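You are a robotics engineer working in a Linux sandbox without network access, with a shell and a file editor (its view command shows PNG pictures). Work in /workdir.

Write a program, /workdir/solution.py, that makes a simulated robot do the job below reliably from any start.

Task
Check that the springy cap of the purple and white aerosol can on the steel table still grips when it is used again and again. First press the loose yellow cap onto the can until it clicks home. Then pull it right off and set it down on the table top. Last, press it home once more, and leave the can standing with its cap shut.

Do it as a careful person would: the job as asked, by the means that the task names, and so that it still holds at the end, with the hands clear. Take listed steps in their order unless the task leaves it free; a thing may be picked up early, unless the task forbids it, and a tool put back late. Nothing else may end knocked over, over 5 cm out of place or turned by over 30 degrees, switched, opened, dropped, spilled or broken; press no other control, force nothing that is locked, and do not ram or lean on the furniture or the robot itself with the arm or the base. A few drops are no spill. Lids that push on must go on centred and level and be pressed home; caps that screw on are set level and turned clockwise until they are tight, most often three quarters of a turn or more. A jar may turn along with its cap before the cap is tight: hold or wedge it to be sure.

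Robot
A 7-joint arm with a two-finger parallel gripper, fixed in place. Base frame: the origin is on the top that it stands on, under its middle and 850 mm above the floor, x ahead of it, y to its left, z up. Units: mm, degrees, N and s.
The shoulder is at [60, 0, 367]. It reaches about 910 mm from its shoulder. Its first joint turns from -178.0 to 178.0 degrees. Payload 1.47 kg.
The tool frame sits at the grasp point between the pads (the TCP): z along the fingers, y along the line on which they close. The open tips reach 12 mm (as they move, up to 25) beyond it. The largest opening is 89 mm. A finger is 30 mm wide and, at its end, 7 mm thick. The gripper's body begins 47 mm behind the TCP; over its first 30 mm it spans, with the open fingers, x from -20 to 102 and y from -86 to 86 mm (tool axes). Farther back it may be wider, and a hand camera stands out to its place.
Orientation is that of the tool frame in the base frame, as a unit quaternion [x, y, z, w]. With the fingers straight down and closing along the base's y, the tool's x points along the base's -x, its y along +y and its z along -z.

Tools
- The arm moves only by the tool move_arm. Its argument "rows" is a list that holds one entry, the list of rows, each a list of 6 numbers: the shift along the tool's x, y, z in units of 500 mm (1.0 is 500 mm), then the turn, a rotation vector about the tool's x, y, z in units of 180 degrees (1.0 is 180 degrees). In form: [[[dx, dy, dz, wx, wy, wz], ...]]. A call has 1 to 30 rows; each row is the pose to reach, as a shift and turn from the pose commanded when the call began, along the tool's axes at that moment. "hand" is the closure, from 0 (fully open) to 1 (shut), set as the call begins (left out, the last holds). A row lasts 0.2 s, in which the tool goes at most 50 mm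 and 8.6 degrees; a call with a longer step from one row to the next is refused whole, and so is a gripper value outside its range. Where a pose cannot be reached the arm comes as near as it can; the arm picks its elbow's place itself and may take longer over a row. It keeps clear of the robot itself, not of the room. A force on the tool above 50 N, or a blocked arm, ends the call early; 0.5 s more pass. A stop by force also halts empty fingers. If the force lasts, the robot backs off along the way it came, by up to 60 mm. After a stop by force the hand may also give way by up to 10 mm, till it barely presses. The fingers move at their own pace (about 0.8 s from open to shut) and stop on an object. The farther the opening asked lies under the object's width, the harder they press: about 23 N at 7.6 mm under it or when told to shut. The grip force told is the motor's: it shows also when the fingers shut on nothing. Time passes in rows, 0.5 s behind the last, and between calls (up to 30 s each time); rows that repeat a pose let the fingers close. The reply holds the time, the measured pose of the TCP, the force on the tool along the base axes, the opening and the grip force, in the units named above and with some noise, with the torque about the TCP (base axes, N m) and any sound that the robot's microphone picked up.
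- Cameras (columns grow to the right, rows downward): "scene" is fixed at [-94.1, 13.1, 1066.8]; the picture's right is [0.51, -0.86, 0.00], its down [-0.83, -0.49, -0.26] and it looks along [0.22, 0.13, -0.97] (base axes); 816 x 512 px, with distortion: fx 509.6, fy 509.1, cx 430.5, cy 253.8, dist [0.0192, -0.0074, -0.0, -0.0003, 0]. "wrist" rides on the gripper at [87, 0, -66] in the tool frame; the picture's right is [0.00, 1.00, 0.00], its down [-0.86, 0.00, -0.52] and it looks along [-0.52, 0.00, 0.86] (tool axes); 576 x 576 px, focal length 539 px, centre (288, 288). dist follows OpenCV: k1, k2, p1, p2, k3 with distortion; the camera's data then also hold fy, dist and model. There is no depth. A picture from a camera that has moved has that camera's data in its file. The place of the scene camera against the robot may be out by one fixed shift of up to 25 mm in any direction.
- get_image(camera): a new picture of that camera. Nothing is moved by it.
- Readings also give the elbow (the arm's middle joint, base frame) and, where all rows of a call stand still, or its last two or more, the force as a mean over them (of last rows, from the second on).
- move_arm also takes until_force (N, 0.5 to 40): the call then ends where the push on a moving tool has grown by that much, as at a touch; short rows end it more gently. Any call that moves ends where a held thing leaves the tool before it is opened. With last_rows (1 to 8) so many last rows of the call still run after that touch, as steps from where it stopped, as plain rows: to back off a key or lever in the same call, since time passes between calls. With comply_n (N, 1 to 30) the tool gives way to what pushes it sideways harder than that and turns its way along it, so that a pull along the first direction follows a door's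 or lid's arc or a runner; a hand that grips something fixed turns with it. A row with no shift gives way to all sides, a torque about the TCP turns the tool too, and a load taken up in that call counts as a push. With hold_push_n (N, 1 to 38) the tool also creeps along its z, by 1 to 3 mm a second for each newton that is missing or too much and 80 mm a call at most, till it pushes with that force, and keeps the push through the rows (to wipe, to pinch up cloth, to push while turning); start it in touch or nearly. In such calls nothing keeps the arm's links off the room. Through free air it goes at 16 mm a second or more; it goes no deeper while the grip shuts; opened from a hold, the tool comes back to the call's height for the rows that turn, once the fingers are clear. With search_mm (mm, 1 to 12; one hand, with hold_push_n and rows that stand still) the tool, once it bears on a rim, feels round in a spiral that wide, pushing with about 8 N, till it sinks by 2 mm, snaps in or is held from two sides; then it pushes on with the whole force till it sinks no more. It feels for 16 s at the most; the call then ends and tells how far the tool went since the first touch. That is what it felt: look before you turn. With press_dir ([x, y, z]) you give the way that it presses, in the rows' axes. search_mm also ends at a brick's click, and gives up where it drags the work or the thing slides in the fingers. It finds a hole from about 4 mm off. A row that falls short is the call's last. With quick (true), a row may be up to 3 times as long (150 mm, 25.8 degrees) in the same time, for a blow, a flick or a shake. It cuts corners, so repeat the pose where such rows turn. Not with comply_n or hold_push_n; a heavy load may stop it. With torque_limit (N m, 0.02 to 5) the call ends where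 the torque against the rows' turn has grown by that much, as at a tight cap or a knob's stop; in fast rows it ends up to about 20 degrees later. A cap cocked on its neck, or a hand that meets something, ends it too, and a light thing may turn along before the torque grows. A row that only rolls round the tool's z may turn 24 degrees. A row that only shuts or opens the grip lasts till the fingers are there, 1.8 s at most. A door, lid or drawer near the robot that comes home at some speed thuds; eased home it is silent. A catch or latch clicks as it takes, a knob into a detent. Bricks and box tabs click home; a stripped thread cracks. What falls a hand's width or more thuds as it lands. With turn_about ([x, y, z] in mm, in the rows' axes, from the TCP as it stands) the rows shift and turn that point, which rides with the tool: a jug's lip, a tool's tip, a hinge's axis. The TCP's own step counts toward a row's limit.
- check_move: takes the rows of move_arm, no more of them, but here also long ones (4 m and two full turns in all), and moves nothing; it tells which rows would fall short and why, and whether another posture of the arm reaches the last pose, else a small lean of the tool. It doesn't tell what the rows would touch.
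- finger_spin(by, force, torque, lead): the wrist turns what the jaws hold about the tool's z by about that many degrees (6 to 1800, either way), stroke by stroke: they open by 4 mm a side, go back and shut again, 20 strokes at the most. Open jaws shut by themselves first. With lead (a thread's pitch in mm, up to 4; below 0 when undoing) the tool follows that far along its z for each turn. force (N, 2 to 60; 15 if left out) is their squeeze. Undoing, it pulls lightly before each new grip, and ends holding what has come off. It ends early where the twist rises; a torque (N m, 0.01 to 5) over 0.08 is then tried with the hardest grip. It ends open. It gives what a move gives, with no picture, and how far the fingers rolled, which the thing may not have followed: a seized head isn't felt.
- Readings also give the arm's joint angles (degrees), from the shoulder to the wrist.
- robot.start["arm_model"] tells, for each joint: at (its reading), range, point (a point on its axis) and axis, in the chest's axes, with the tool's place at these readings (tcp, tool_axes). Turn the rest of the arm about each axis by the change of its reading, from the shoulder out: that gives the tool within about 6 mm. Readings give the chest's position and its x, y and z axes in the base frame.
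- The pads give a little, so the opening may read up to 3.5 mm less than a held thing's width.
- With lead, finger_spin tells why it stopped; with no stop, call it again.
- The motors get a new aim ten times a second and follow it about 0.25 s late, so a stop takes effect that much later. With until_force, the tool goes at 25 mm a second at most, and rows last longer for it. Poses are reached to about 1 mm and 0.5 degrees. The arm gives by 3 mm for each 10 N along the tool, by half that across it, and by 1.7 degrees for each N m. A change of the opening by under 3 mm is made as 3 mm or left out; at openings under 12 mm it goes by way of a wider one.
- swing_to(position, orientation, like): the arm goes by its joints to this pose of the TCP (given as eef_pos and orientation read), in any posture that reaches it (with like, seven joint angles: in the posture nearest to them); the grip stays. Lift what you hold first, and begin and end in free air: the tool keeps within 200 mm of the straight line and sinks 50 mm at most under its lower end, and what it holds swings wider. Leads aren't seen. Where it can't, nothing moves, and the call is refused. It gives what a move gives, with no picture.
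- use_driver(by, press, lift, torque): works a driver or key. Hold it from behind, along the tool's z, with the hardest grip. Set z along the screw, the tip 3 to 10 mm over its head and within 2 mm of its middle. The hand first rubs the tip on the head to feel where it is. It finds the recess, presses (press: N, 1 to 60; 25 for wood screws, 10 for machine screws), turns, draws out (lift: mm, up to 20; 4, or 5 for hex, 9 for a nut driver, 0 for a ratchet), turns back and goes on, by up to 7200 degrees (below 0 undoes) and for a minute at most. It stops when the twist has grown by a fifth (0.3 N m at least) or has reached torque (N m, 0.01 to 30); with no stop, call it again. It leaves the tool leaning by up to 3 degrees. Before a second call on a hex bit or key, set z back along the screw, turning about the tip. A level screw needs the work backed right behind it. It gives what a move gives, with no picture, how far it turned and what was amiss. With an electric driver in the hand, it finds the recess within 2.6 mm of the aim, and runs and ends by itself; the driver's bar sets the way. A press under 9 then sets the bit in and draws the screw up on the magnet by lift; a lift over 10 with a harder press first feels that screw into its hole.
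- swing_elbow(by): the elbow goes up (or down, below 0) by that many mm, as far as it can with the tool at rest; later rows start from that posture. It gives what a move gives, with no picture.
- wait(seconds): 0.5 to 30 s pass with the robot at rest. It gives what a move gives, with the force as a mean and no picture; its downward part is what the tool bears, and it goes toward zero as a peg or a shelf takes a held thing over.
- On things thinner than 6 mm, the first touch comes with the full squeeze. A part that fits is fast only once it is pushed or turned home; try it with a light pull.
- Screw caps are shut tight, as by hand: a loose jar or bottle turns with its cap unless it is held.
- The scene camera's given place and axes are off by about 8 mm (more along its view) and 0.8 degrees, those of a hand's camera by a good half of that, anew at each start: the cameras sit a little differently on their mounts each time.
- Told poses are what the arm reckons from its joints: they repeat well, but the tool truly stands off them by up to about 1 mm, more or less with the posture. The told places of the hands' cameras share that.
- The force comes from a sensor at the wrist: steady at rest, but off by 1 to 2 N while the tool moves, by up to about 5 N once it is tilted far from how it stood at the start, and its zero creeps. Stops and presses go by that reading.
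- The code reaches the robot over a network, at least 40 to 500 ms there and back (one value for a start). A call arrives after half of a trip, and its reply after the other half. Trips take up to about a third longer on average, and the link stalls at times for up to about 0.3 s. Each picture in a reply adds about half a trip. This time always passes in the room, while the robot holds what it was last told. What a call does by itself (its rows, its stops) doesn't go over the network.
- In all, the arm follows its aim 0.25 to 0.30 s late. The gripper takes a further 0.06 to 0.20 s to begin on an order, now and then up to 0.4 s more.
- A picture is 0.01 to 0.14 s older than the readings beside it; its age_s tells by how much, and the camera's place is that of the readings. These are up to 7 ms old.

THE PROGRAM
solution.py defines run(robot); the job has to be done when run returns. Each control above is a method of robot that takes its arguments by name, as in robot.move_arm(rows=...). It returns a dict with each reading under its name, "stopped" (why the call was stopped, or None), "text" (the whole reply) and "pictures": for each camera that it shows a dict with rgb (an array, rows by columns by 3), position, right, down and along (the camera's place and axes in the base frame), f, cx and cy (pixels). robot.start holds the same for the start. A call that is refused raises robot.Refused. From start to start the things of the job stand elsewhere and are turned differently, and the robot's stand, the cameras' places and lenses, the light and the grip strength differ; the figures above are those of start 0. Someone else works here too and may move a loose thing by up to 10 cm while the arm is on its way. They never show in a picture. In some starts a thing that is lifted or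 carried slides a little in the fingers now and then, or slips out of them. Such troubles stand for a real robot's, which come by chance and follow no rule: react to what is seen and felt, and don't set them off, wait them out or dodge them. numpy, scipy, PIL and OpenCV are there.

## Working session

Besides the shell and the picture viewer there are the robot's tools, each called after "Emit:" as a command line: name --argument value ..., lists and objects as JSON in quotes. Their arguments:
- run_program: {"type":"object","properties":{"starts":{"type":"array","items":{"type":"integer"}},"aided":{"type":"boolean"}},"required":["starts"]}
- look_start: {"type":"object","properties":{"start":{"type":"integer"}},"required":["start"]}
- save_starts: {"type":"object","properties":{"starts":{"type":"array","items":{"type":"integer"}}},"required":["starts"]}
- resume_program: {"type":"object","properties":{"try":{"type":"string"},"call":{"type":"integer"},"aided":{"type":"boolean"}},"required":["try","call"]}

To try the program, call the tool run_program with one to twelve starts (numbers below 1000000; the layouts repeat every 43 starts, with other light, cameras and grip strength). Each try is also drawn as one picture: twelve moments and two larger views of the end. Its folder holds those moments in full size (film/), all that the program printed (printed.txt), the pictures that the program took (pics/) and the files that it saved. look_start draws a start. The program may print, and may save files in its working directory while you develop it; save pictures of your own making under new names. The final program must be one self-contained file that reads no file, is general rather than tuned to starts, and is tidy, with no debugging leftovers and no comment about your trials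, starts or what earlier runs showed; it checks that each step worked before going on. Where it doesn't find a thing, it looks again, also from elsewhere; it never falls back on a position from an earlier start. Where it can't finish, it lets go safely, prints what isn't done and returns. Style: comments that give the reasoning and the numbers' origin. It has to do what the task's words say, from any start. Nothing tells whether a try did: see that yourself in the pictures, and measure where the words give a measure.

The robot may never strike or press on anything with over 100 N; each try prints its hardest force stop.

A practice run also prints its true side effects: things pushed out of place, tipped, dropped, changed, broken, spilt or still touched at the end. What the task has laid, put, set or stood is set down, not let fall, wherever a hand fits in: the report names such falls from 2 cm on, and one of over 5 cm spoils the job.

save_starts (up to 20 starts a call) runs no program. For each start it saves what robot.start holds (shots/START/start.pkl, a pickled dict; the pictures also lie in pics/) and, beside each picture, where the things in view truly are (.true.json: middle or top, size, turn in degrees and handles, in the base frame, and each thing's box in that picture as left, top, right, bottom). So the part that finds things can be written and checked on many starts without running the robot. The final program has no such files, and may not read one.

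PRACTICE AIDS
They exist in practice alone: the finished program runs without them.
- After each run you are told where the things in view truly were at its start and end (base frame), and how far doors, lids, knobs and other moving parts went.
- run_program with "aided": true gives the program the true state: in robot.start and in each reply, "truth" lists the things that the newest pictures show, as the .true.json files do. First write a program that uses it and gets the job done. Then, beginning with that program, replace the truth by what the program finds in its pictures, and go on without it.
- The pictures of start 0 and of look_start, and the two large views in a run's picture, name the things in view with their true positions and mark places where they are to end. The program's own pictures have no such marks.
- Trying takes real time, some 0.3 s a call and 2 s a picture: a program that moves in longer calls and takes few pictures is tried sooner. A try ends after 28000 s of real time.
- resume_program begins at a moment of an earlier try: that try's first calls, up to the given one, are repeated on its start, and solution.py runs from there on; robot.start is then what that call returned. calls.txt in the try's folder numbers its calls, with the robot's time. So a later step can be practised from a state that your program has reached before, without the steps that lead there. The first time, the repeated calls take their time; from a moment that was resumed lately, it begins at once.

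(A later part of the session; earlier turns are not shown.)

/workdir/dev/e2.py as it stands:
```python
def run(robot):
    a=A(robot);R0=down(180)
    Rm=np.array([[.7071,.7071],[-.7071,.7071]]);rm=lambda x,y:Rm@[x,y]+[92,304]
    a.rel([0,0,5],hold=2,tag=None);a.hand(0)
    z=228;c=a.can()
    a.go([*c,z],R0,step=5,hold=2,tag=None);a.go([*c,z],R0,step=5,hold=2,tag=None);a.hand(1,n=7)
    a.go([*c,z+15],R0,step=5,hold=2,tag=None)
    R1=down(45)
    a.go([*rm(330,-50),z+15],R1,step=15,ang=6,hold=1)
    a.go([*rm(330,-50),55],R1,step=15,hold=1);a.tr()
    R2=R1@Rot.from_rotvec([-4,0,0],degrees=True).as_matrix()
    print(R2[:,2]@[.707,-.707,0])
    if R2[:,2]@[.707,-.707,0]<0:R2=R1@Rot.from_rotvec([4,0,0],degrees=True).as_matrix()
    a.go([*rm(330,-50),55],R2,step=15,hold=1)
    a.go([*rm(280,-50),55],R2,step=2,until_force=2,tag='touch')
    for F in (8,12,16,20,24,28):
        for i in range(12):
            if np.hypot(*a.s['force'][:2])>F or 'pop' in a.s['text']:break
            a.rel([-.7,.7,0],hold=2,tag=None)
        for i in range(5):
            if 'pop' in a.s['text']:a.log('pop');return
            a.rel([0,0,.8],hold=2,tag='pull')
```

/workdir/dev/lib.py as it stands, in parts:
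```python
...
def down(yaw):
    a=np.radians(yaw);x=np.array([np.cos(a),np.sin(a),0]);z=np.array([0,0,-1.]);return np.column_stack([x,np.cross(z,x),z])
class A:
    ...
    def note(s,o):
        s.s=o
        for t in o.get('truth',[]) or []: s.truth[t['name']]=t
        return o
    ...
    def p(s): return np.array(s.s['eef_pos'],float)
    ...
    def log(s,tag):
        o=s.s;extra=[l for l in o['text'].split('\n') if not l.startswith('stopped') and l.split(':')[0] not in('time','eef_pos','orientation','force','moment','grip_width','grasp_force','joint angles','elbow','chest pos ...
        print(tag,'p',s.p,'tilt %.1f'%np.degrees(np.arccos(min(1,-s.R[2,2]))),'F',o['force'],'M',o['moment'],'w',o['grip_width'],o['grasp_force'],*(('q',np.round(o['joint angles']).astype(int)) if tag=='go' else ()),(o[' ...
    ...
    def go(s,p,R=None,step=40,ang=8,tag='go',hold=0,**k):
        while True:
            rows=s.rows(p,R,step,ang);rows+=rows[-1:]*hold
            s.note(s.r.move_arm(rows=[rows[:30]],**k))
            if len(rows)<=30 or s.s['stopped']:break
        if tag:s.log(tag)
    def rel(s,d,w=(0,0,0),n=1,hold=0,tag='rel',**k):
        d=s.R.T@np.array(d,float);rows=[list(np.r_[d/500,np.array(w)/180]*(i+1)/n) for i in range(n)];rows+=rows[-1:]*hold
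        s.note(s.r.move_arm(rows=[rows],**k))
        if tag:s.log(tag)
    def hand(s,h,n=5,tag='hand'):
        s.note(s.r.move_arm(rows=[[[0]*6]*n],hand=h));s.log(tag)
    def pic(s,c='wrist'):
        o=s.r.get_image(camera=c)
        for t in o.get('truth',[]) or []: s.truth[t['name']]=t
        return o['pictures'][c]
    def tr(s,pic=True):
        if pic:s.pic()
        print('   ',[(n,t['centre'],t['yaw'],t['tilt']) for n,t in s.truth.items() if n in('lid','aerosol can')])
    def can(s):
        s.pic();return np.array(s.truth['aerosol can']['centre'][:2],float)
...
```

Emit:
resume_program --try "005_start28" --call 27 --aided true

```text
start 28: the program ran to its end; ended at 62 s after 16 calls; force stops 0; side effects: tile foam can tipped; tile foam can on the floor; tile foam can was pushed out of place; tile foam can/cap is still touched; picture: runs/015_start28/film.png
truly, at the start (base frame, mm): aerosol can middle [286.0, 162.0, 115.0], turned -105.0 degrees; white hand towel middle [205.0, 428.0, 272.0], its own corners [[140.0, 492.0, 73.0], [277.0, 367.0, 75.0], [281.0, 366.0, 107.0], [147.0, 499.0, 107.0]], 5% lying open; lid middle [92.0, 304.0, 30.0], turned -45.0 degrees
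truly, at the end (base frame, mm): aerosol can middle [166.0, -89.0, -817.0], turned 136.0 degrees; lid middle [274.0, 53.0, 59.0], turned 179.0 degrees; nail brush middle [212.0, 354.0, 15.0], turned -45.0 degrees; white hand towel middle [205.0, 428.0, 272.0], its own corners [[140.0, 492.0, 73.0], [277.0, 367.0, 75.0], [281.0, 366.0, 107.0], [147.0, 499.0, 107.0]], 5% lying open
hand p [286.2 162.1 239. ] tilt 0.4 F [0.1, -0.1, 0.2] M [0.02, 0.02, 0.01] w 88.4 0.0  
hand p [286.5 162.3 227.9] tilt 0.4 F [0.0, -0.5, 0.3] M [0.06, 0.01, 0.0] w 65.2 27.8  
go p [291.5  35.5 243.2] tilt 0.3 F [0.2, -0.2, -4.6] M [0.04, 0.0, 0.0] w 65.2 27.9 q [ 10 -46  -2 168  -1  57 -36]  
go p [289.3  34.6  54.8] tilt 0.2 F [-0.1, -0.4, -4.7] M [0.07, -0.01, 0.01] w 65.2 27.1 q [ 10   9  -1 174  -1  -4 -35]  
    [('aerosol can', [289.0, 34.0, -58.0], 119.0, 0), ('lid', [290.0, 35.0, 57.0], 179.0, 0)]
0.06974593972121115
go p [290.6  35.6  55.1] tilt 4.0 F [-0.1, -0.1, -5.0] M [0.06, 0.03, 0.0] w 65.2 27.2 q [ 30  10 -15 175   6  -7 -36]  
touch p [275.8  49.5  56. ] tilt 4.0 F [0.6, -1.2, -4.4] M [0.04, 0.02, 0.02] w 65.2 27.7 stopped in row 12: the force on the tool chan 
pull p [273.9  52.4  56.9] tilt 4.0 F [0.1, -0.2, 0.0] M [0.03, 0.01, 0.01] w 65.2 27.9  ['heard: pop, thud']
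pop p [273.9  52.4  56.9] tilt 4.0 F [0.1, -0.2, 0.0] M [0.03, 0.01, 0.01] w 65.2 27.9  ['heard: pop, thud']
```

```bash
cd /workdir; python3 - <<'E'
s=open('dev/e2.py').read()
s=s[:s.index("    for F in (8")]+'''    for F in (5,7,9,12,16,20,24,28):
        for i in range(12):
            if np.hypot(*a.s['force'][:2])>F or 'pop' in a.s['text']:break
            a.rel([-.4,.4,0],hold=2,tag='push')
        for i in range(5):
            if 'pop' in a.s['text']:a.log('pop');return
            a.rel([0,0,.6],hold=2,tag='pull')
'''
open('dev/e2.py','w').write(s)
E
cat dev/lib.py dev/e2.py > solution.py
```

```text
(no output)
```

Emit:
resume_program --try "005_start28" --call 27 --aided true

```text
start 28: the program ran to its end; ended at 58 s after 12 calls; force stops 0; side effects: tile foam can on the floor; tile foam can was pushed out of place; tile foam can/cap is still touched; picture: runs/016_start28/film.png
truly, at the start (base frame, mm): aerosol can middle [286.0, 162.0, 115.0], turned -105.0 degrees; white hand towel middle [205.0, 428.0, 272.0], its own corners [[140.0, 492.0, 73.0], [277.0, 367.0, 75.0], [281.0, 366.0, 107.0], [147.0, 499.0, 107.0]], 5% lying open; lid middle [92.0, 304.0, 30.0], turned -45.0 degrees
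truly, at the end (base frame, mm): aerosol can middle [268.0, 56.0, -732.0], turned 121.0 degrees; lid middle [276.0, 50.0, 58.0], turned 179.0 degrees; nail brush middle [212.0, 354.0, 15.0], turned -45.0 degrees; white hand towel middle [205.0, 428.0, 272.0], its own corners [[140.0, 492.0, 73.0], [277.0, 367.0, 75.0], [281.0, 366.0, 107.0], [147.0, 499.0, 107.0]], 5% lying open
hand p [286.2 162.1 239. ] tilt 0.4 F [0.1, -0.1, 0.2] M [0.02, 0.02, 0.01] w 88.4 0.0  
hand p [286.5 162.3 227.9] tilt 0.4 F [0.0, -0.5, 0.3] M [0.06, 0.01, 0.0] w 65.2 27.8  
go p [291.5  35.5 243.2] tilt 0.3 F [0.2, -0.2, -4.6] M [0.04, 0.0, 0.0] w 65.2 27.9 q [ 10 -46  -2 168  -1  57 -36]  
go p [289.3  34.6  54.8] tilt 0.2 F [-0.1, -0.4, -4.7] M [0.07, -0.01, 0.01] w 65.2 27.1 q [ 10   9  -1 174  -1  -4 -35]  
    [('aerosol can', [289.0, 34.0, -58.0], 119.0, 0), ('lid', [290.0, 35.0, 57.0], 179.0, 0)]
0.06974593972121115
go p [291.   35.2  54.6] tilt 4.0 F [0.0, -0.2, -5.0] M [0.07, 0.03, 0.0] w 65.2 27.2 q [ 30  11 -15 175   6  -7 -36]  
touch p [276.2  49.9  56. ] tilt 4.1 F [0.2, 0.1, -0.1] M [0.0, 0.03, 0.0] w 65.2 27.8 stopped in row 13: the force on the tool chan ['heard: pop, thud']
pop p [276.2  49.9  56. ] tilt 4.1 F [0.2, 0.1, -0.1] M [0.0, 0.03, 0.0] w 65.2 27.8 stopped in row 13: the force on the tool chan ['heard: pop, thud']
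```

```bash
cd /workdir; cat > dev/e2.py <<'E'
def run(robot):
    a=A(robot);R0=down(180)
    def press(z):
        c=a.can();a.go([*c,z+22],R0,hold=2,tag=None);a.go([*c,z+22],R0,hold=2,tag=None)
        a.go([*c,z-8],R0,step=2,until_force=16,tag=None)
        if 'snap' not in a.s['text']:a.log('nosnap')
        a.rel([0,0,4],hold=1,tag=None)
    a.rel([0,0,5],hold=2,tag=None);a.hand(0)
    z=228;c=a.can()
    a.go([*c,z],R0,step=5,hold=2,tag=None);a.go([*c,z],R0,step=5,hold=2,tag=None);a.hand(1,n=7)
    tests={'rockx':([0,0,0,3,0,0],None,6),'rocky':([0,0,0,0,3,0],None,6),'twist':([0,0,0,0,0,11],None,4),'laty':([0,12,0,0,0,0],None,4),'latx':([12,0,0,0,0,0],None,4),
      'tap':([0,0,8,0,0,0],None,3),'dragx':([0,0,0,3,0,0],None,0.5),'comx':([0,0,0,4,0,0],[0,0,125],6)}
    for n,(v,ab,h) in tests.items():
      out=[]
      for rep in range(3):
        c=a.can();a.go([*c,z+h],R0,step=5,hold=2,tag=None);a.go([*c,z+h],R0,step=5,hold=2,tag=None)
        v=np.array(v,float);r=v/[500,500,500,180,180,180]
        rows=[list(r*(-1)**i) for i in range(20)]+[[0]*6]
        k={'turn_about':ab} if ab else {}
        t=a.s['time'];a.note(robot.move_arm(rows=[rows],quick=True,**k));dt=a.s['time']-t
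        if 'pop' in a.s['text']:
            out.append((round(dt,1),'POP',(a.can()-c).tolist(),a.truth['aerosol can']['tilt']));press(z)
        else: out.append((round(dt,1),a.s['force'][2]))
      print(n,out)
E
cat dev/lib.py dev/e2.py > solution.py
```

```text
(no output)
```

Emit:
resume_program --try "005_start28" --call 27 --aided true

```text
start 28: the program ran to its end; ended at 223 s after 102 calls; force stops 0; side effects: tile foam can was pushed out of place; tile foam can/cap is still touched; picture: runs/017_start28/film.png
truly, at the start (base frame, mm): aerosol can middle [286.0, 162.0, 115.0], turned -105.0 degrees; white hand towel middle [205.0, 428.0, 272.0], its own corners [[140.0, 492.0, 73.0], [277.0, 367.0, 75.0], [281.0, 366.0, 107.0], [147.0, 499.0, 107.0]], 5% lying open; lid middle [92.0, 304.0, 30.0], turned -45.0 degrees
truly, at the end (base frame, mm): aerosol can middle [203.0, 158.0, 124.0], turned -110.0 degrees; lid middle [206.0, 158.0, 239.0], turned -50.0 degrees; white hand towel middle [205.0, 428.0, 272.0], its own corners [[140.0, 492.0, 73.0], [277.0, 367.0, 75.0], [281.0, 366.0, 107.0], [147.0, 499.0, 107.0]], 5% lying open; nail brush middle [212.0, 354.0, 15.0], turned -45.0 degrees
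truly, parts that move: lever of the door to the golf den turns from 0 (shut) to 40 (open) degrees: -0 at the start, -0 to -0 on the way, -0 at the end
hand p [286.2 162.1 239. ] tilt 0.4 F [0.1, -0.1, 0.2] M [0.02, 0.02, 0.01] w 88.4 0.0  
hand p [286.5 162.3 227.9] tilt 0.4 F [0.0, -0.5, 0.3] M [0.06, 0.01, 0.0] w 65.2 27.8  
rockx [(4.8, -4.9), (4.8, -5.0), (4.8, -4.8)]
rocky [(4.9, -5.1), (4.8, -5.2), (4.8, -5.1)]
twist [(4.9, -5.1), (4.9, -5.2), (4.8, -4.8)]
laty [(4.8, -5.0), (4.9, -5.1), (4.8, -5.2)]
latx [(4.8, -5.1), (4.8, -5.1), (4.8, -5.1)]
tap [(4.8, -4.9), (4.9, -4.6), (4.8, -5.0)]
dragx [(4.8, -4.9), (4.9, -5.2), (4.9, -5.1)]
comx [(4.8, -5.2), (4.9, -4.9), (5.0, -5.1)]
```

```bash
cd /workdir; tail -12 runs/015_start28/calls.txt | tr '\n' ';'; cat > dev/e2.py <<'E'
def run(robot):
    a=A(robot);a.log('s')
    for F in (2.5,4,5.5,7,9,12,16,20):
        for i in range(12):
            if np.hypot(*a.s['force'][:2])>F or 'pop' in a.s['text']:break
            a.rel([-.4,.4,0],hold=2,tag='push')
        for i in range(3):
            if 'pop' in a.s['text']:return
            a.rel([0,0,.6],hold=2,tag='pull')
E
cat dev/lib.py dev/e2.py > solution.py
```

```text
32 40.0 s move_arm;33 42.4 s move_arm;34 44.3 s move_arm;35 49.7 s move_arm;36 53.2 s move_arm;37 53.2 s get_image;38 54.3 s move_arm;39 57.4 s move_arm;40 58.7 s move_arm;41 59.9 s move_arm;42 61.2 s move_arm;43 62.4 s move_arm;
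```

Emit:
resume_program --try "015_start28" --call 39 --aided true

```text
start 28: the program ran to its end; ended at 67 s after 8 calls; force stops 0; side effects: tile foam can on the floor; tile foam can was pushed out of place; tile foam can/cap is still touched; picture: runs/018_start28/film.png
truly, at the start (base frame, mm): aerosol can middle [286.0, 162.0, 115.0], turned -105.0 degrees; white hand towel middle [205.0, 428.0, 272.0], its own corners [[140.0, 492.0, 73.0], [277.0, 367.0, 75.0], [281.0, 366.0, 107.0], [147.0, 499.0, 107.0]], 5% lying open; lid middle [92.0, 304.0, 30.0], turned -45.0 degrees
truly, at the end (base frame, mm): aerosol can middle [280.0, 43.0, -733.0], turned 123.0 degrees; lid middle [275.0, 52.0, 61.0], turned 179.0 degrees; nail brush middle [212.0, 354.0, 15.0], turned -45.0 degrees; white hand towel middle [205.0, 428.0, 272.0], its own corners [[140.0, 492.0, 73.0], [277.0, 367.0, 75.0], [281.0, 366.0, 107.0], [147.0, 499.0, 107.0]], 5% lying open
s p [276.   49.5  56. ] tilt 4.0 F [0.6, -1.2, -4.4] M [0.04, 0.02, 0.02] w 65.2 27.9 stopped in row 12: the force on the tool chan 
push p [276.2  50.   55. ] tilt 4.3 F [1.7, -2.3, -3.8] M [-0.03, -0.06, 0.02] w 65.2 27.6  
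pull p [276.3  50.2  55.8] tilt 4.3 F [2.3, -2.9, -4.9] M [-0.07, -0.05, 0.02] w 65.2 27.5  
pull p [276.3  50.2  55.9] tilt 4.3 F [2.4, -2.8, -5.4] M [-0.05, -0.09, 0.01] w 65.2 27.3  
pull p [276.1  50.   57. ] tilt 4.3 F [2.5, -1.8, -5.4] M [-0.05, -0.11, 0.0] w 65.2 27.3  
push p [276.1  50.   57. ] tilt 4.3 F [2.7, -2.1, -5.4] M [-0.04, -0.05, 0.0] w 65.2 27.4  
push p [276.   50.2  57.1] tilt 4.4 F [3.2, -4.5, -2.9] M [-0.12, -0.09, 0.04] w 65.2 27.6  
pull p [276.   50.2  57. ] tilt 4.4 F [3.5, -4.4, -3.7] M [-0.12, -0.11, 0.03] w 65.2 27.8  
pull p [274.5  51.6  59.1] tilt 4.0 F [0.0, -0.3, -0.2] M [0.04, 0.0, 0.0] w 65.2 28.0  ['heard: pop, thud']
```

```bash
cd /workdir; cat > dev/e2.py <<'E'
def run(robot):
    a=A(robot);R0=down(180)
    def press(z):
        c=a.can();a.go([*c,z+22],R0,hold=2,tag=None);a.go([*c,z+22],R0,hold=2,tag=None)
        a.go([*c,z-8],R0,step=2,until_force=16,tag=None)
        if 'snap' not in a.s['text']:a.log('nosnap')
        a.rel([0,0,4],hold=1,tag=None)
    a.rel([0,0,5],hold=2,tag=None);a.hand(0)
    z=228;c=a.can()
    a.go([*c,z],R0,step=5,hold=2,tag=None);a.go([*c,z],R0,step=5,hold=2,tag=None);a.hand(1,n=7)
    a.go([*c,z+5],R0,step=5,hold=2,tag=None)
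    a.go([200,265,z+5],R0,step=15,hold=1,tag=None)
    for dy,dz,n in [(7,7,10),(10,7,10),(7,7,4),(10,10,25),(13,8,10)]:
      for rep in range(4):
        a.go([95,248,z+3],R0,step=15,hold=1,tag=None);a.go([95,248,z+3],R0,step=15,hold=1,tag=None)
        a.rel([0,-dy,dz],n=n,hold=2,tag='rub%d,%d,%d'%(dy,dz,n))
        if 'pop' in a.s['text']:
            a.go([95,246,a.p[2]],R0,step=3,hold=1,tag=None);press(z)
        else:
            a.go([95,248,a.p[2]],R0,step=3,hold=1,tag=None)
            if 'pop' in a.s['text']:print('late pop');press(z)
E
cat dev/lib.py dev/e2.py > solution.py
```

```text
(no output)
```

Emit:
resume_program --try "005_start28" --call 27 --aided true

```text
start 28: the program ran to its end; ended at 209 s after 103 calls; force stops 0; side effects: tile foam can was pushed out of place; tile foam can is still touched; tile foam can/cap is still touched; picture: runs/019_start28/film.png
truly, at the start (base frame, mm): aerosol can middle [286.0, 162.0, 115.0], turned -105.0 degrees; white hand towel middle [205.0, 428.0, 272.0], its own corners [[140.0, 492.0, 73.0], [277.0, 367.0, 75.0], [281.0, 366.0, 107.0], [147.0, 499.0, 107.0]], 5% lying open; lid middle [92.0, 304.0, 30.0], turned -45.0 degrees
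truly, at the end (base frame, mm): aerosol can middle [94.0, 246.0, 125.0], turned -110.0 degrees; lid middle [94.0, 246.0, 240.0], turned -50.0 degrees; white hand towel middle [205.0, 428.0, 272.0], its own corners [[140.0, 492.0, 73.0], [277.0, 367.0, 75.0], [281.0, 366.0, 107.0], [147.0, 499.0, 107.0]], 5% lying open; nail brush middle [212.0, 354.0, 15.0], turned -45.0 degrees
hand p [286.2 162.1 239. ] tilt 0.4 F [0.1, -0.1, 0.2] M [0.02, 0.02, 0.01] w 88.4 0.0  
hand p [286.5 162.3 227.9] tilt 0.4 F [0.0, -0.5, 0.3] M [0.06, 0.01, 0.0] w 65.2 27.8  
rub7,7,10 p [ 95.2 241.5 239.4] tilt 0.3 F [0.0, -0.3, 0.2] M [0.05, -0.01, 0.0] w 65.2 27.8  ['heard: pop']
rub7,7,10 p [ 94.5 242.9 237.7] tilt 1.1 F [0.6, 3.4, -6.7] M [0.54, -0.02, 0.03] w 65.2 27.6  
rub7,7,10 p [ 95.7 242.5 238.7] tilt 0.9 F [0.1, 3.6, -6.5] M [0.6, -0.05, 0.01] w 65.2 27.6  
rub7,7,10 p [ 95.1 242.9 238.3] tilt 0.9 F [0.6, 3.3, -6.6] M [0.57, -0.06, 0.02] w 65.2 27.6  
rub10,7,10 p [ 95.  240.6 238.4] tilt 1.6 F [0.5, 5.0, -7.6] M [0.82, -0.11, 0.01] w 65.2 27.6  
rub10,7,10 p [ 94.9 240.3 237.1] tilt 1.5 F [0.7, 5.3, -8.0] M [0.92, -0.04, 0.01] w 65.2 27.2  
rub10,7,10 p [ 94.9 239.6 237.9] tilt 1.6 F [0.2, 5.0, -7.7] M [0.91, -0.01, 0.0] w 65.2 26.9  
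rub10,7,10 p [ 95.  240.3 237.6] tilt 1.5 F [0.2, 4.5, -7.5] M [0.85, -0.05, 0.0] w 65.2 27.4  
rub7,7,4 p [ 94.4 242.4 240. ] tilt 0.8 F [0.2, 2.7, -5.6] M [0.48, -0.02, 0.0] w 65.2 27.4  
rub7,7,4 p [ 95.3 242.7 238.9] tilt 0.9 F [-0.5, 2.0, -4.4] M [0.42, 0.03, -0.01] w 65.2 27.2  
rub7,7,4 p [ 94.9 241.2 239.3] tilt 0.3 F [0.0, -0.5, 0.1] M [0.09, 0.0, 0.0] w 65.2 26.6  ['heard: pop']
rub7,7,4 p [ 95.7 242.6 237.8] tilt 1.0 F [0.6, 2.8, -6.9] M [0.6, -0.05, 0.02] w 65.2 27.0  
rub10,10,25 p [ 95.1 240.1 241.1] tilt 1.6 F [0.8, 5.1, -8.1] M [0.91, -0.13, 0.02] w 64.8 26.4  
rub10,10,25 p [ 95.2 241.  241.5] tilt 1.0 F [0.5, 4.5, -7.9] M [0.91, -0.06, 0.0] w 64.8 26.5  
rub10,10,25 p [ 95.  240.1 241.3] tilt 1.2 F [0.2, 3.4, -7.2] M [0.69, -0.07, 0.0] w 64.8 26.2  
rub10,10,25 p [ 94.4 239.6 242.3] tilt 1.4 F [0.2, 3.1, -6.4] M [0.69, -0.04, 0.01] w 64.8 26.1  
rub13,8,10 p [ 94.8 238.5 239. ] tilt 1.8 F [0.3, 5.7, -7.6] M [0.9, -0.07, 0.0] w 64.8 25.8  
rub13,8,10 p [ 95.2 237.7 239. ] tilt 2.1 F [0.2, 5.9, -8.2] M [1.03, -0.02, -0.01] w 64.8 25.5  
rub13,8,10 p [ 94.2 235.2 239.9] tilt 0.4 F [0.1, 0.3, 0.7] M [0.13, 0.02, -0.01] w 64.8 25.9  ['heard: pop']
rub13,8,10 p [ 95.3 237.8 239.9] tilt 2.0 F [0.3, 6.2, -7.7] M [1.09, -0.08, -0.01] w 64.4 26.3
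```

```bash
cd /workdir; cat > dev/e2.py <<'E'
def run(robot):
    a=A(robot);R0=down(180)
    def press(z):
        a.hand(1,tag='shut')
        c=a.can();a.go([*c,z+22],R0,hold=2,tag=None);a.go([*c,z+22],R0,hold=2,tag=None)
        a.go([*c,z-8],R0,step=2,until_force=16,tag=None)
        if 'snap' not in a.s['text']:a.log('nosnap')
        a.rel([0,0,4],hold=1,tag=None)
    a.rel([0,0,5],hold=2,tag=None)
    for z,h in [(235,.255),(235,.265),(235,.275),(235,.29),(235,.31),(255,.275),(255,1),(268,1)]:
        a.note(robot.move_arm(rows=[[[0]*6]*4],hand=0));c=a.can()
        a.go([*c,z],R0,step=5,hold=2,tag=None);a.go([*c,z],R0,step=5,hold=2,tag=None);a.hand(h,n=7,tag='grip %s %s'%(z,h))
        a.rel([0,0,8],n=5,hold=3,tag='   lift')
        if 'pop' in a.s['text']:press(z)
        else:a.rel([0,0,-8],n=5,hold=1,tag=None)
    for f in (6,12,60):
        z=235;a.note(robot.move_arm(rows=[[[0]*6]*4],hand=0));c=a.can()
        a.go([*c,z],R0,step=5,hold=2,tag=None);a.go([*c,z],R0,step=5,hold=2,tag=None)
        a.note(robot.finger_spin(by=-60,force=f,lead=-4));a.log('spin%d'%f);a.tr()
        if 'pop' in a.s['text']:press(z)
E
cat dev/lib.py dev/e2.py > solution.py
```

```text
(no output)
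```

Emit:
resume_program --try "005_start28" --call 27 --aided true

```text
start 28: the program ran to its end; ended at 161 s after 75 calls; force stops 0; side effects: none; picture: runs/020_start28/film.png
truly, at the start (base frame, mm): aerosol can middle [286.0, 162.0, 115.0], turned -105.0 degrees; white hand towel middle [205.0, 428.0, 272.0], its own corners [[140.0, 492.0, 73.0], [277.0, 367.0, 75.0], [281.0, 366.0, 107.0], [147.0, 499.0, 107.0]], 5% lying open; lid middle [92.0, 304.0, 30.0], turned -45.0 degrees
truly, at the end (base frame, mm): aerosol can middle [289.0, 162.0, 115.0], turned 73.0 degrees; lid middle [289.0, 162.0, 230.0], turned 132.0 degrees; white hand towel middle [205.0, 428.0, 272.0], its own corners [[140.0, 492.0, 73.0], [277.0, 367.0, 75.0], [281.0, 366.0, 107.0], [147.0, 499.0, 107.0]], 5% lying open; nail brush middle [212.0, 354.0, 15.0], turned -45.0 degrees
truly, parts that move: lever of the door to the golf den turns from 0 (shut) to 40 (open) degrees: -0 at the start, -0 to -0 on the way, -0 at the end
grip 235 0.255 p [285.7 161.6 234.8] tilt 0.4 F [0.3, 0.3, -0.2] M [0.03, 0.04, 0.01] w 66.4 0.3  
   lift p [286.1 162.  242.8] tilt 0.4 F [-0.2, -0.1, 0.1] M [0.03, -0.03, 0.0] w 66.4 0.0  
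grip 235 0.265 p [286.4 161.9 235.6] tilt 0.1 F [0.1, 0.8, 0.1] M [0.0, 0.0, 0.0] w 65.6 0.1  
   lift p [286.2 161.9 243.2] tilt 0.1 F [-0.3, 0.2, 0.1] M [0.08, -0.03, 0.0] w 65.6 0.6  
grip 235 0.275 p [286.1 162.1 235.7] tilt 0.5 F [0.0, -0.3, 0.2] M [0.04, 0.0, 0.0] w 65.6 2.4  
   lift p [285.8 162.1 242.9] tilt 0.5 F [0.6, -0.1, -2.3] M [0.02, 0.03, 0.01] w 65.2 1.8  
grip 235 0.29 p [288.7 162.6 234.9] tilt 0.1 F [0.3, -0.3, -0.1] M [0.06, 0.02, 0.03] w 65.2 5.5  
   lift p [288.2 162.7 242.9] tilt 0.1 F [0.2, -0.5, -5.1] M [0.08, 0.04, 0.0] w 65.2 5.0  
grip 235 0.31 p [287.5 163.2 234.5] tilt 0.3 F [-0.1, -0.9, 0.3] M [0.06, -0.01, 0.01] w 64.8 13.7  
   lift p [287.7 162.9 242.9] tilt 0.3 F [0.0, -0.4, -5.0] M [0.07, 0.0, 0.01] w 64.8 13.7  
grip 255 0.275 p [289.7 162.6 254.8] tilt 0.2 F [-0.1, -0.9, 0.1] M [0.05, -0.02, 0.0] w 65.2 0.9  
   lift p [289.4 162.6 263. ] tilt 0.1 F [-0.2, 0.1, -0.8] M [0.07, 0.01, 0.0] w 65.2 0.5  
grip 255 1 p [289.4 162.8 255.8] tilt 0.2 F [0.0, -0.2, 0.2] M [0.03, 0.0, 0.01] w 65.2 26.8  
   lift p [288.9 162.9 263.4] tilt 0.1 F [0.0, -0.4, -4.8] M [0.07, 0.0, 0.0] w 65.2 27.8  
grip 268 1 p [288.7 164.1 268.5] tilt 0.3 F [-0.3, -1.0, 0.2] M [0.08, -0.04, 0.02] w 65.2 27.5  
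   lift p [288.6 164.2 276.2] tilt 0.3 F [0.1, -0.5, -5.1] M [0.09, 0.02, 0.0] w 65.2 27.5  
spin6 p [289.3 164.  237. ] tilt 0.1 F [-0.1, -0.3, 0.0] M [0.06, -0.01, 0.0] w 80.0 0.1  ['fingers rolled: -60.0', 'strokes: 1']
    [('aerosol can', [289.0, 163.0, 115.0], -48.0, 0), ('lid', [289.0, 163.0, 230.0], 12.0, 0)]
spin12 p [289.6 162.1 235.7] tilt 0.0 F [-0.1, -0.7, -0.2] M [0.11, 0.0, 0.0] w 80.8 0.1  ['fingers rolled: -60.0', 'strokes: 1']
    [('aerosol can', [289.0, 162.0, 115.0], 12.0, 0), ('lid', [289.0, 162.0, 230.0], 72.0, 0)]
spin60 p [288.1 162.2 236.6] tilt 0.2 F [0.0, -0.5, 0.0] M [0.07, 0.0, 0.01] w 80.4 0.0  ['fingers rolled: -60.0', 'strokes: 1']
    [('aerosol can', [289.0, 162.0, 115.0], 73.0, 0), ('lid', [289.0, 162.0, 230.0], 132.0, 0)]
```

```bash
cd /workdir; cat > dev/e2.py <<'E'
def run(robot):
    a=A(robot);a.log('s')
    for i in range(14):
        if np.hypot(*a.s['force'][:2])>22 or 'pop' in a.s['text']:break
        a.rel([-1,1,-.8],hold=2,tag='push')
    for i in range(30):
        if 'pop' in a.s['text']:return
        a.rel([0,0,.6],hold=2,tag='pull')
E
cat dev/lib.py dev/e2.py > solution.py
```

```text
(no output)
```

Emit:
resume_program --try "015_start28" --call 39 --aided true

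```text
start 28: the program ran to its end; ended at 72 s after 12 calls; force stops 0; side effects: tile foam can tipped; tile foam can on the floor; tile foam can was pushed out of place; tile foam can/cap is still touched; picture: runs/021_start28/film.png
truly, at the start (base frame, mm): aerosol can middle [286.0, 162.0, 115.0], turned -105.0 degrees; white hand towel middle [205.0, 428.0, 272.0], its own corners [[140.0, 492.0, 73.0], [277.0, 367.0, 75.0], [281.0, 366.0, 107.0], [147.0, 499.0, 107.0]], 5% lying open; lid middle [92.0, 304.0, 30.0], turned -45.0 degrees
truly, at the end (base frame, mm): aerosol can middle [228.0, 114.0, -817.0], turned 40.0 degrees; lid middle [268.0, 58.0, 54.0], turned 178.0 degrees; nail brush middle [212.0, 354.0, 15.0], turned -45.0 degrees; white hand towel middle [205.0, 428.0, 272.0], its own corners [[140.0, 492.0, 73.0], [277.0, 367.0, 75.0], [281.0, 366.0, 107.0], [147.0, 499.0, 107.0]], 5% lying open
s p [276.   49.5  56. ] tilt 4.0 F [0.6, -1.2, -4.4] M [0.04, 0.02, 0.02] w 65.2 27.9 stopped in row 12: the force on the tool chan 
push p [276.2  50.   55. ] tilt 4.3 F [1.8, -2.2, -3.9] M [-0.05, -0.04, 0.02] w 65.2 27.6  
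push p [276.4  50.5  53.8] tilt 4.6 F [4.3, -5.7, -2.5] M [-0.18, -0.13, 0.04] w 65.2 27.0  
push p [276.4  50.7  53.3] tilt 4.8 F [6.1, -6.8, -3.2] M [-0.22, -0.23, 0.02] w 65.2 27.4  
push p [276.3  50.8  52.9] tilt 5.0 F [7.6, -9.5, -0.2] M [-0.31, -0.26, 0.05] w 65.2 28.1  
push p [276.4  51.2  51.9] tilt 5.4 F [10.5, -12.5, -1.0] M [-0.46, -0.35, 0.06] w 65.2 27.7  
push p [276.3  51.2  51.8] tilt 5.5 F [11.6, -14.6, 0.9] M [-0.54, -0.4, 0.08] w 65.2 27.7  
push p [276.   51.8  50.5] tilt 5.8 F [13.9, -16.6, 0.2] M [-0.61, -0.51, 0.07] w 65.2 27.4  
push p [275.9  51.9  50.4] tilt 6.0 F [14.2, -18.1, 1.9] M [-0.69, -0.5, 0.09] w 65.2 26.9  
pull p [275.9  52.   50.3] tilt 6.0 F [14.3, -17.9, 1.4] M [-0.7, -0.51, 0.08] w 65.2 27.9  
pull p [275.8  52.1  50.4] tilt 6.3 F [14.8, -17.6, -1.5] M [-0.73, -0.6, 0.06] w 65.2 28.1  
pull p [275.8  52.1  50.4] tilt 6.3 F [14.6, -17.5, -1.6] M [-0.71, -0.58, 0.06] w 65.2 27.3  
pull p [268.1  57.6  52.5] tilt 4.0 F [0.2, -0.2, -0.2] M [0.04, 0.02, 0.01] w 65.2 27.6  ['heard: pop, thud, thud']
```

```bash
cd /workdir; cat > dev/e2.py <<'E'
def run(robot):
    a=A(robot);R0=down(180)
    a.go([250,250,350],R0,hold=3);
    for A_ in (20,50,100,148):
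      for rep in range(2):
        a.go([250,250,350],R0,hold=3,tag=None);p=a.p;t=a.s['time']
        a.note(robot.move_arm(rows=[[[0,0,-A_/500,0,0,0]]],quick=True));q=a.p;dt=a.s['time']-t
        a.note(robot.wait(seconds=.5));print(A_,round(dt,2),q-p,a.p-p)
    # peak recorder: cap lightly held, pushed up in the fingers by the table
    cap=[92,304]
    a.go([*cap,300],R0,tag=None)
    for A_,h,k in [(20,4,[1,0,0]),(50,18,[1,0,0]),(100,36,[1,0,0]),(148,55,[1,0,0]),(50,30,[1,1,0,0]),(50,12,[1,-1,-1]),(100,20,[1,-1,-1])]:
        a.note(robot.move_arm(rows=[[[0]*6]*4],hand=0));a.pic();cap=a.truth['lid']['centre'][:2]
        a.go([*cap,68],R0,hold=2,tag=None);a.go([*cap,68],R0,hold=2,tag=None);a.note(robot.move_arm(rows=[[[0]*6]*6],hand=.31))
        a.go([*cap,68+h],R0,hold=3,tag=None);a.pic();z0=a.truth['lid']['foot_top_z'][0];o0=a.p[2]-z0
        a.note(robot.move_arm(rows=[[[0,0,A_*j/500,0,0,0] for j in k]],quick=True));a.pic()
        slip=o0-(a.p[2]-a.truth['lid']['foot_top_z'][0])
        print(A_,k,'clear',z0,'slip %.1f peak %.1f'%(slip,z0+slip),a.s['grasp_force'],a.s['stopped'])
        a.go([*cap,68-slip+1],R0,hold=1,tag=None)
E
cat dev/lib.py dev/e2.py > solution.py
```

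```text
(no output)
```

Emit:
run_program --starts '[28]' --aided true

```text
start 28: the program crashed; ended at 107 s after 94 calls; force stops 3, the hardest at 50 N; side effects: tile foam can/cap is still touched; picture: runs/022_start28/film.png
truly, at the start (base frame, mm): aerosol can middle [286.0, 162.0, 115.0], turned -105.0 degrees; white hand towel middle [205.0, 428.0, 272.0], its own corners [[140.0, 492.0, 73.0], [277.0, 367.0, 75.0], [281.0, 366.0, 107.0], [147.0, 499.0, 107.0]], 5% lying open; lid middle [92.0, 304.0, 30.0], turned -45.0 degrees
truly, at the end (base frame, mm): aerosol can middle [286.0, 162.0, 115.0], turned -105.0 degrees; lid middle [92.0, 306.0, 49.0], turned -51.0 degrees; nail brush middle [212.0, 354.0, 15.0], turned -45.0 degrees; white hand towel middle [205.0, 428.0, 272.0], its own corners [[140.0, 492.0, 73.0], [277.0, 367.0, 75.0], [281.0, 366.0, 107.0], [147.0, 499.0, 107.0]], 5% lying open
go p [250.2 249.8 349.7] tilt 0.0 F [-0.2, 0.1, 0.2] M [-0.01, -0.02, 0.01] w 88.8 0.1 q [  62  -32   -8  142   -5   70 -123]  
20 0.8 [-0.1  0.  20.8] [ 0.  -0.1 20.5]
20 0.8 [-0.8  0.6 20.1] [-0.7  0.6 19.9]
50 0.8 [ 0.3  0.  49.9] [ 0.4  0.  50.6]
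50 0.9 [-0.6 -0.8 49.1] [-0.5 -0.5 49. ]
100 0.8 [-0.2 -0.2 99.5] [-0.3 -0.3 99.9]
100 0.8 [ 0.5  0.1 99.6] [-0.4  0.1 99.9]
148 0.9 [  0.    0.3 146.7] [ -0.1   0.2 148.5]
148 0.8 [ -0.1   0.2 147.8] [  0.    0.3 148.3]
20 [1, 0, 0] clear 3.0 slip 10.7 peak 13.7 2.7 None
50 [1, 0, 0] clear 16.0 slip 21.5 peak 37.5 3.4 None
100 [1, 0, 0] clear 34.0 slip 26.8 peak 60.8 3.4 stopped in row 2: the force on the tool passed its limit at 50 N (the readings are from after the stop); the commanded pose is now the measured one
148 [1, 0, 0] clear 55.0 slip 46.3 peak 101.3 4.2 stopped in row 2: the force on the tool passed its limit at 50 N (the readings are from after the stop); the commanded pose is now the measured one
50 [1, 1, 0, 0] clear 29.0 slip 19.2 peak 48.2 3.2 None
50 [1, -1, -1] clear 10.0 slip 18.9 peak 28.9 3.4 stopped in row 2: the force on the tool passed its limit at 50 N (the readings are from after the stop); the commanded pose is now the measured one
Traceback (most recent call last):
  File "solution.py", line 65, in run
    a.note(robot.move_arm(rows=[[[0,0,A_*j/500,0,0,0] for j in k]],quick=True));a.pic()
           ~~~~~~~~~~~~~~^^^^^^^^^^^^^^^^^^^^^^^^^^^^^^^^^^^^^^^^^^^^^^^^^^^^^
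Refused: row 2 steps farther than a row can; nothing moved
```

```bash
cd /workdir; ls; ls dev runs; cat dev/lib.py; cat dev/e2.py
```

```text
dev
pics
runs
shots
solution.py
start0
dev:
e1.py
e2.py
lib.py
m.jpg
mont.py
r.jpg
rect.py
room.py
sheet.py
sheet0.jpg
sheet1.jpg
sheet2.jpg
sheet3.jpg

runs:
002_start1
005_start28
006_start28
007_start28
008_start28
009_start28
010_start28
011_start28
012_start28
013_start28
014_start28
015_start28
016_start28
017_start28
018_start28
019_start28
020_start28
021_start28
022_start28
import numpy as np, cv2, pickle
from scipy.spatial.transform import Rotation as Rot
np.set_printoptions(precision=1,suppress=True,linewidth=200)
def down(yaw):
    a=np.radians(yaw);x=np.array([np.cos(a),np.sin(a),0]);z=np.array([0,0,-1.]);return np.column_stack([x,np.cross(z,x),z])
class A:
    def __init__(s,r):
        s.r=r;s.s=r.start;s.n=0;s.truth={};s.note(r.start)
    def note(s,o):
        s.s=o
        for t in o.get('truth',[]) or []: s.truth[t['name']]=t
        return o
    @property
    def p(s): return np.array(s.s['eef_pos'],float)
    @property
    def R(s): return Rot.from_quat(s.s['orientation']).as_matrix()
    @property
    def yaw(s): return np.degrees(np.arctan2(s.R[1,0],s.R[0,0]))
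    def log(s,tag):
        o=s.s;extra=[l for l in o['text'].split('\n') if not l.startswith('stopped') and l.split(':')[0] not in('time','eef_pos','orientation','force','moment','grip_width','grasp_force','joint angles','elbow','chest position','chest axes','mean force','stopped',"joints allow a turn about the tool's z of")]
        print(tag,'p',s.p,'tilt %.1f'%np.degrees(np.arccos(min(1,-s.R[2,2]))),'F',o['force'],'M',o['moment'],'w',o['grip_width'],o['grasp_force'],*(('q',np.round(o['joint angles']).astype(int)) if tag=='go' else ()),(o['stopped'] or '')[:45],extra or '')
    def rows(s,p,R=None,step=40,ang=8,turn=None):
        R0=s.R;d=R0.T@(np.array(p,float)-s.p)
        w=np.zeros(3) if R is None else Rot.from_matrix(R0.T@R).as_rotvec(degrees=True)
        n=max(1,int(np.ceil(max(np.linalg.norm(d)/step,np.linalg.norm(w)/ang))))
        return [list(np.r_[d/500,w/180]*(k+1)/n) for k in range(n)]
    def go(s,p,R=None,step=40,ang=8,tag='go',hold=0,**k):
        while True:
            rows=s.rows(p,R,step,ang);rows+=rows[-1:]*hold
            s.note(s.r.move_arm(rows=[rows[:30]],**k))
            if len(rows)<=30 or s.s['stopped']:break
        if tag:s.log(tag)
    def rel(s,d,w=(0,0,0),n=1,hold=0,tag='rel',**k):
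        d=s.R.T@np.array(d,float);rows=[list(np.r_[d/500,np.array(w)/180]*(i+1)/n) for i in range(n)];rows+=rows[-1:]*hold
        s.note(s.r.move_arm(rows=[rows],**k))
        if tag:s.log(tag)
    def hand(s,h,n=5,tag='hand'):
        s.note(s.r.move_arm(rows=[[[0]*6]*n],hand=h));s.log(tag)
    def pic(s,c='wrist'):
        o=s.r.get_image(camera=c)
        for t in o.get('truth',[]) or []: s.truth[t['name']]=t
        return o['pictures'][c]
    def tr(s,pic=True):
        if pic:s.pic()
        print('   ',[(n,t['centre'],t['yaw'],t['tilt']) for n,t in s.truth.items() if n in('lid','aerosol can')])
    def can(s):
        s.pic();return np.array(s.truth['aerosol can']['centre'][:2],float)
    def seq(s,zs,tag='seq',**k):
        v=s.R.T@np.array([0,0,1.]);s.note(s.r.move_arm(rows=[[[*(v*z/500),0,0,0] for z in zs]],**k));s.log(tag+str(zs));return 'pop' in s.s['text']
def run(robot):
    a=A(robot);R0=down(180)
    a.go([250,250,350],R0,hold=3);
    for A_ in (20,50,100,148):
      for rep in range(2):
        a.go([250,250,350],R0,hold=3,tag=None);p=a.p;t=a.s['time']
        a.note(robot.move_arm(rows=[[[0,0,-A_/500,0,0,0]]],quick=True));q=a.p;dt=a.s['time']-t
        a.note(robot.wait(seconds=.5));print(A_,round(dt,2),q-p,a.p-p)
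    # peak recorder: cap lightly held, pushed up in the fingers by the table
    cap=[92,304]
    a.go([*cap,300],R0,tag=None)
    for A_,h,k in [(20,4,[1,0,0]),(50,18,[1,0,0]),(100,36,[1,0,0]),(148,55,[1,0,0]),(50,30,[1,1,0,0]),(50,12,[1,-1,-1]),(100,20,[1,-1,-1])]:
        a.note(robot.move_arm(rows=[[[0]*6]*4],hand=0));a.pic();cap=a.truth['lid']['centre'][:2]
        a.go([*cap,68],R0,hold=2,tag=None);a.go([*cap,68],R0,hold=2,tag=None);a.note(robot.move_arm(rows=[[[0]*6]*6],hand=.31))
        a.go([*cap,68+h],R0,hold=3,tag=None);a.pic();z0=a.truth['lid']['foot_top_z'][0];o0=a.p[2]-z0
        a.note(robot.move_arm(rows=[[[0,0,A_*j/500,0,0,0] for j in k]],quick=True));a.pic()
        slip=o0-(a.p[2]-a.truth['lid']['foot_top_z'][0])
        print(A_,k,'clear',z0,'slip %.1f peak %.1f'%(slip,z0+slip),a.s['grasp_force'],a.s['stopped'])
        a.go([*cap,68-slip+1],R0,hold=1,tag=None)
```

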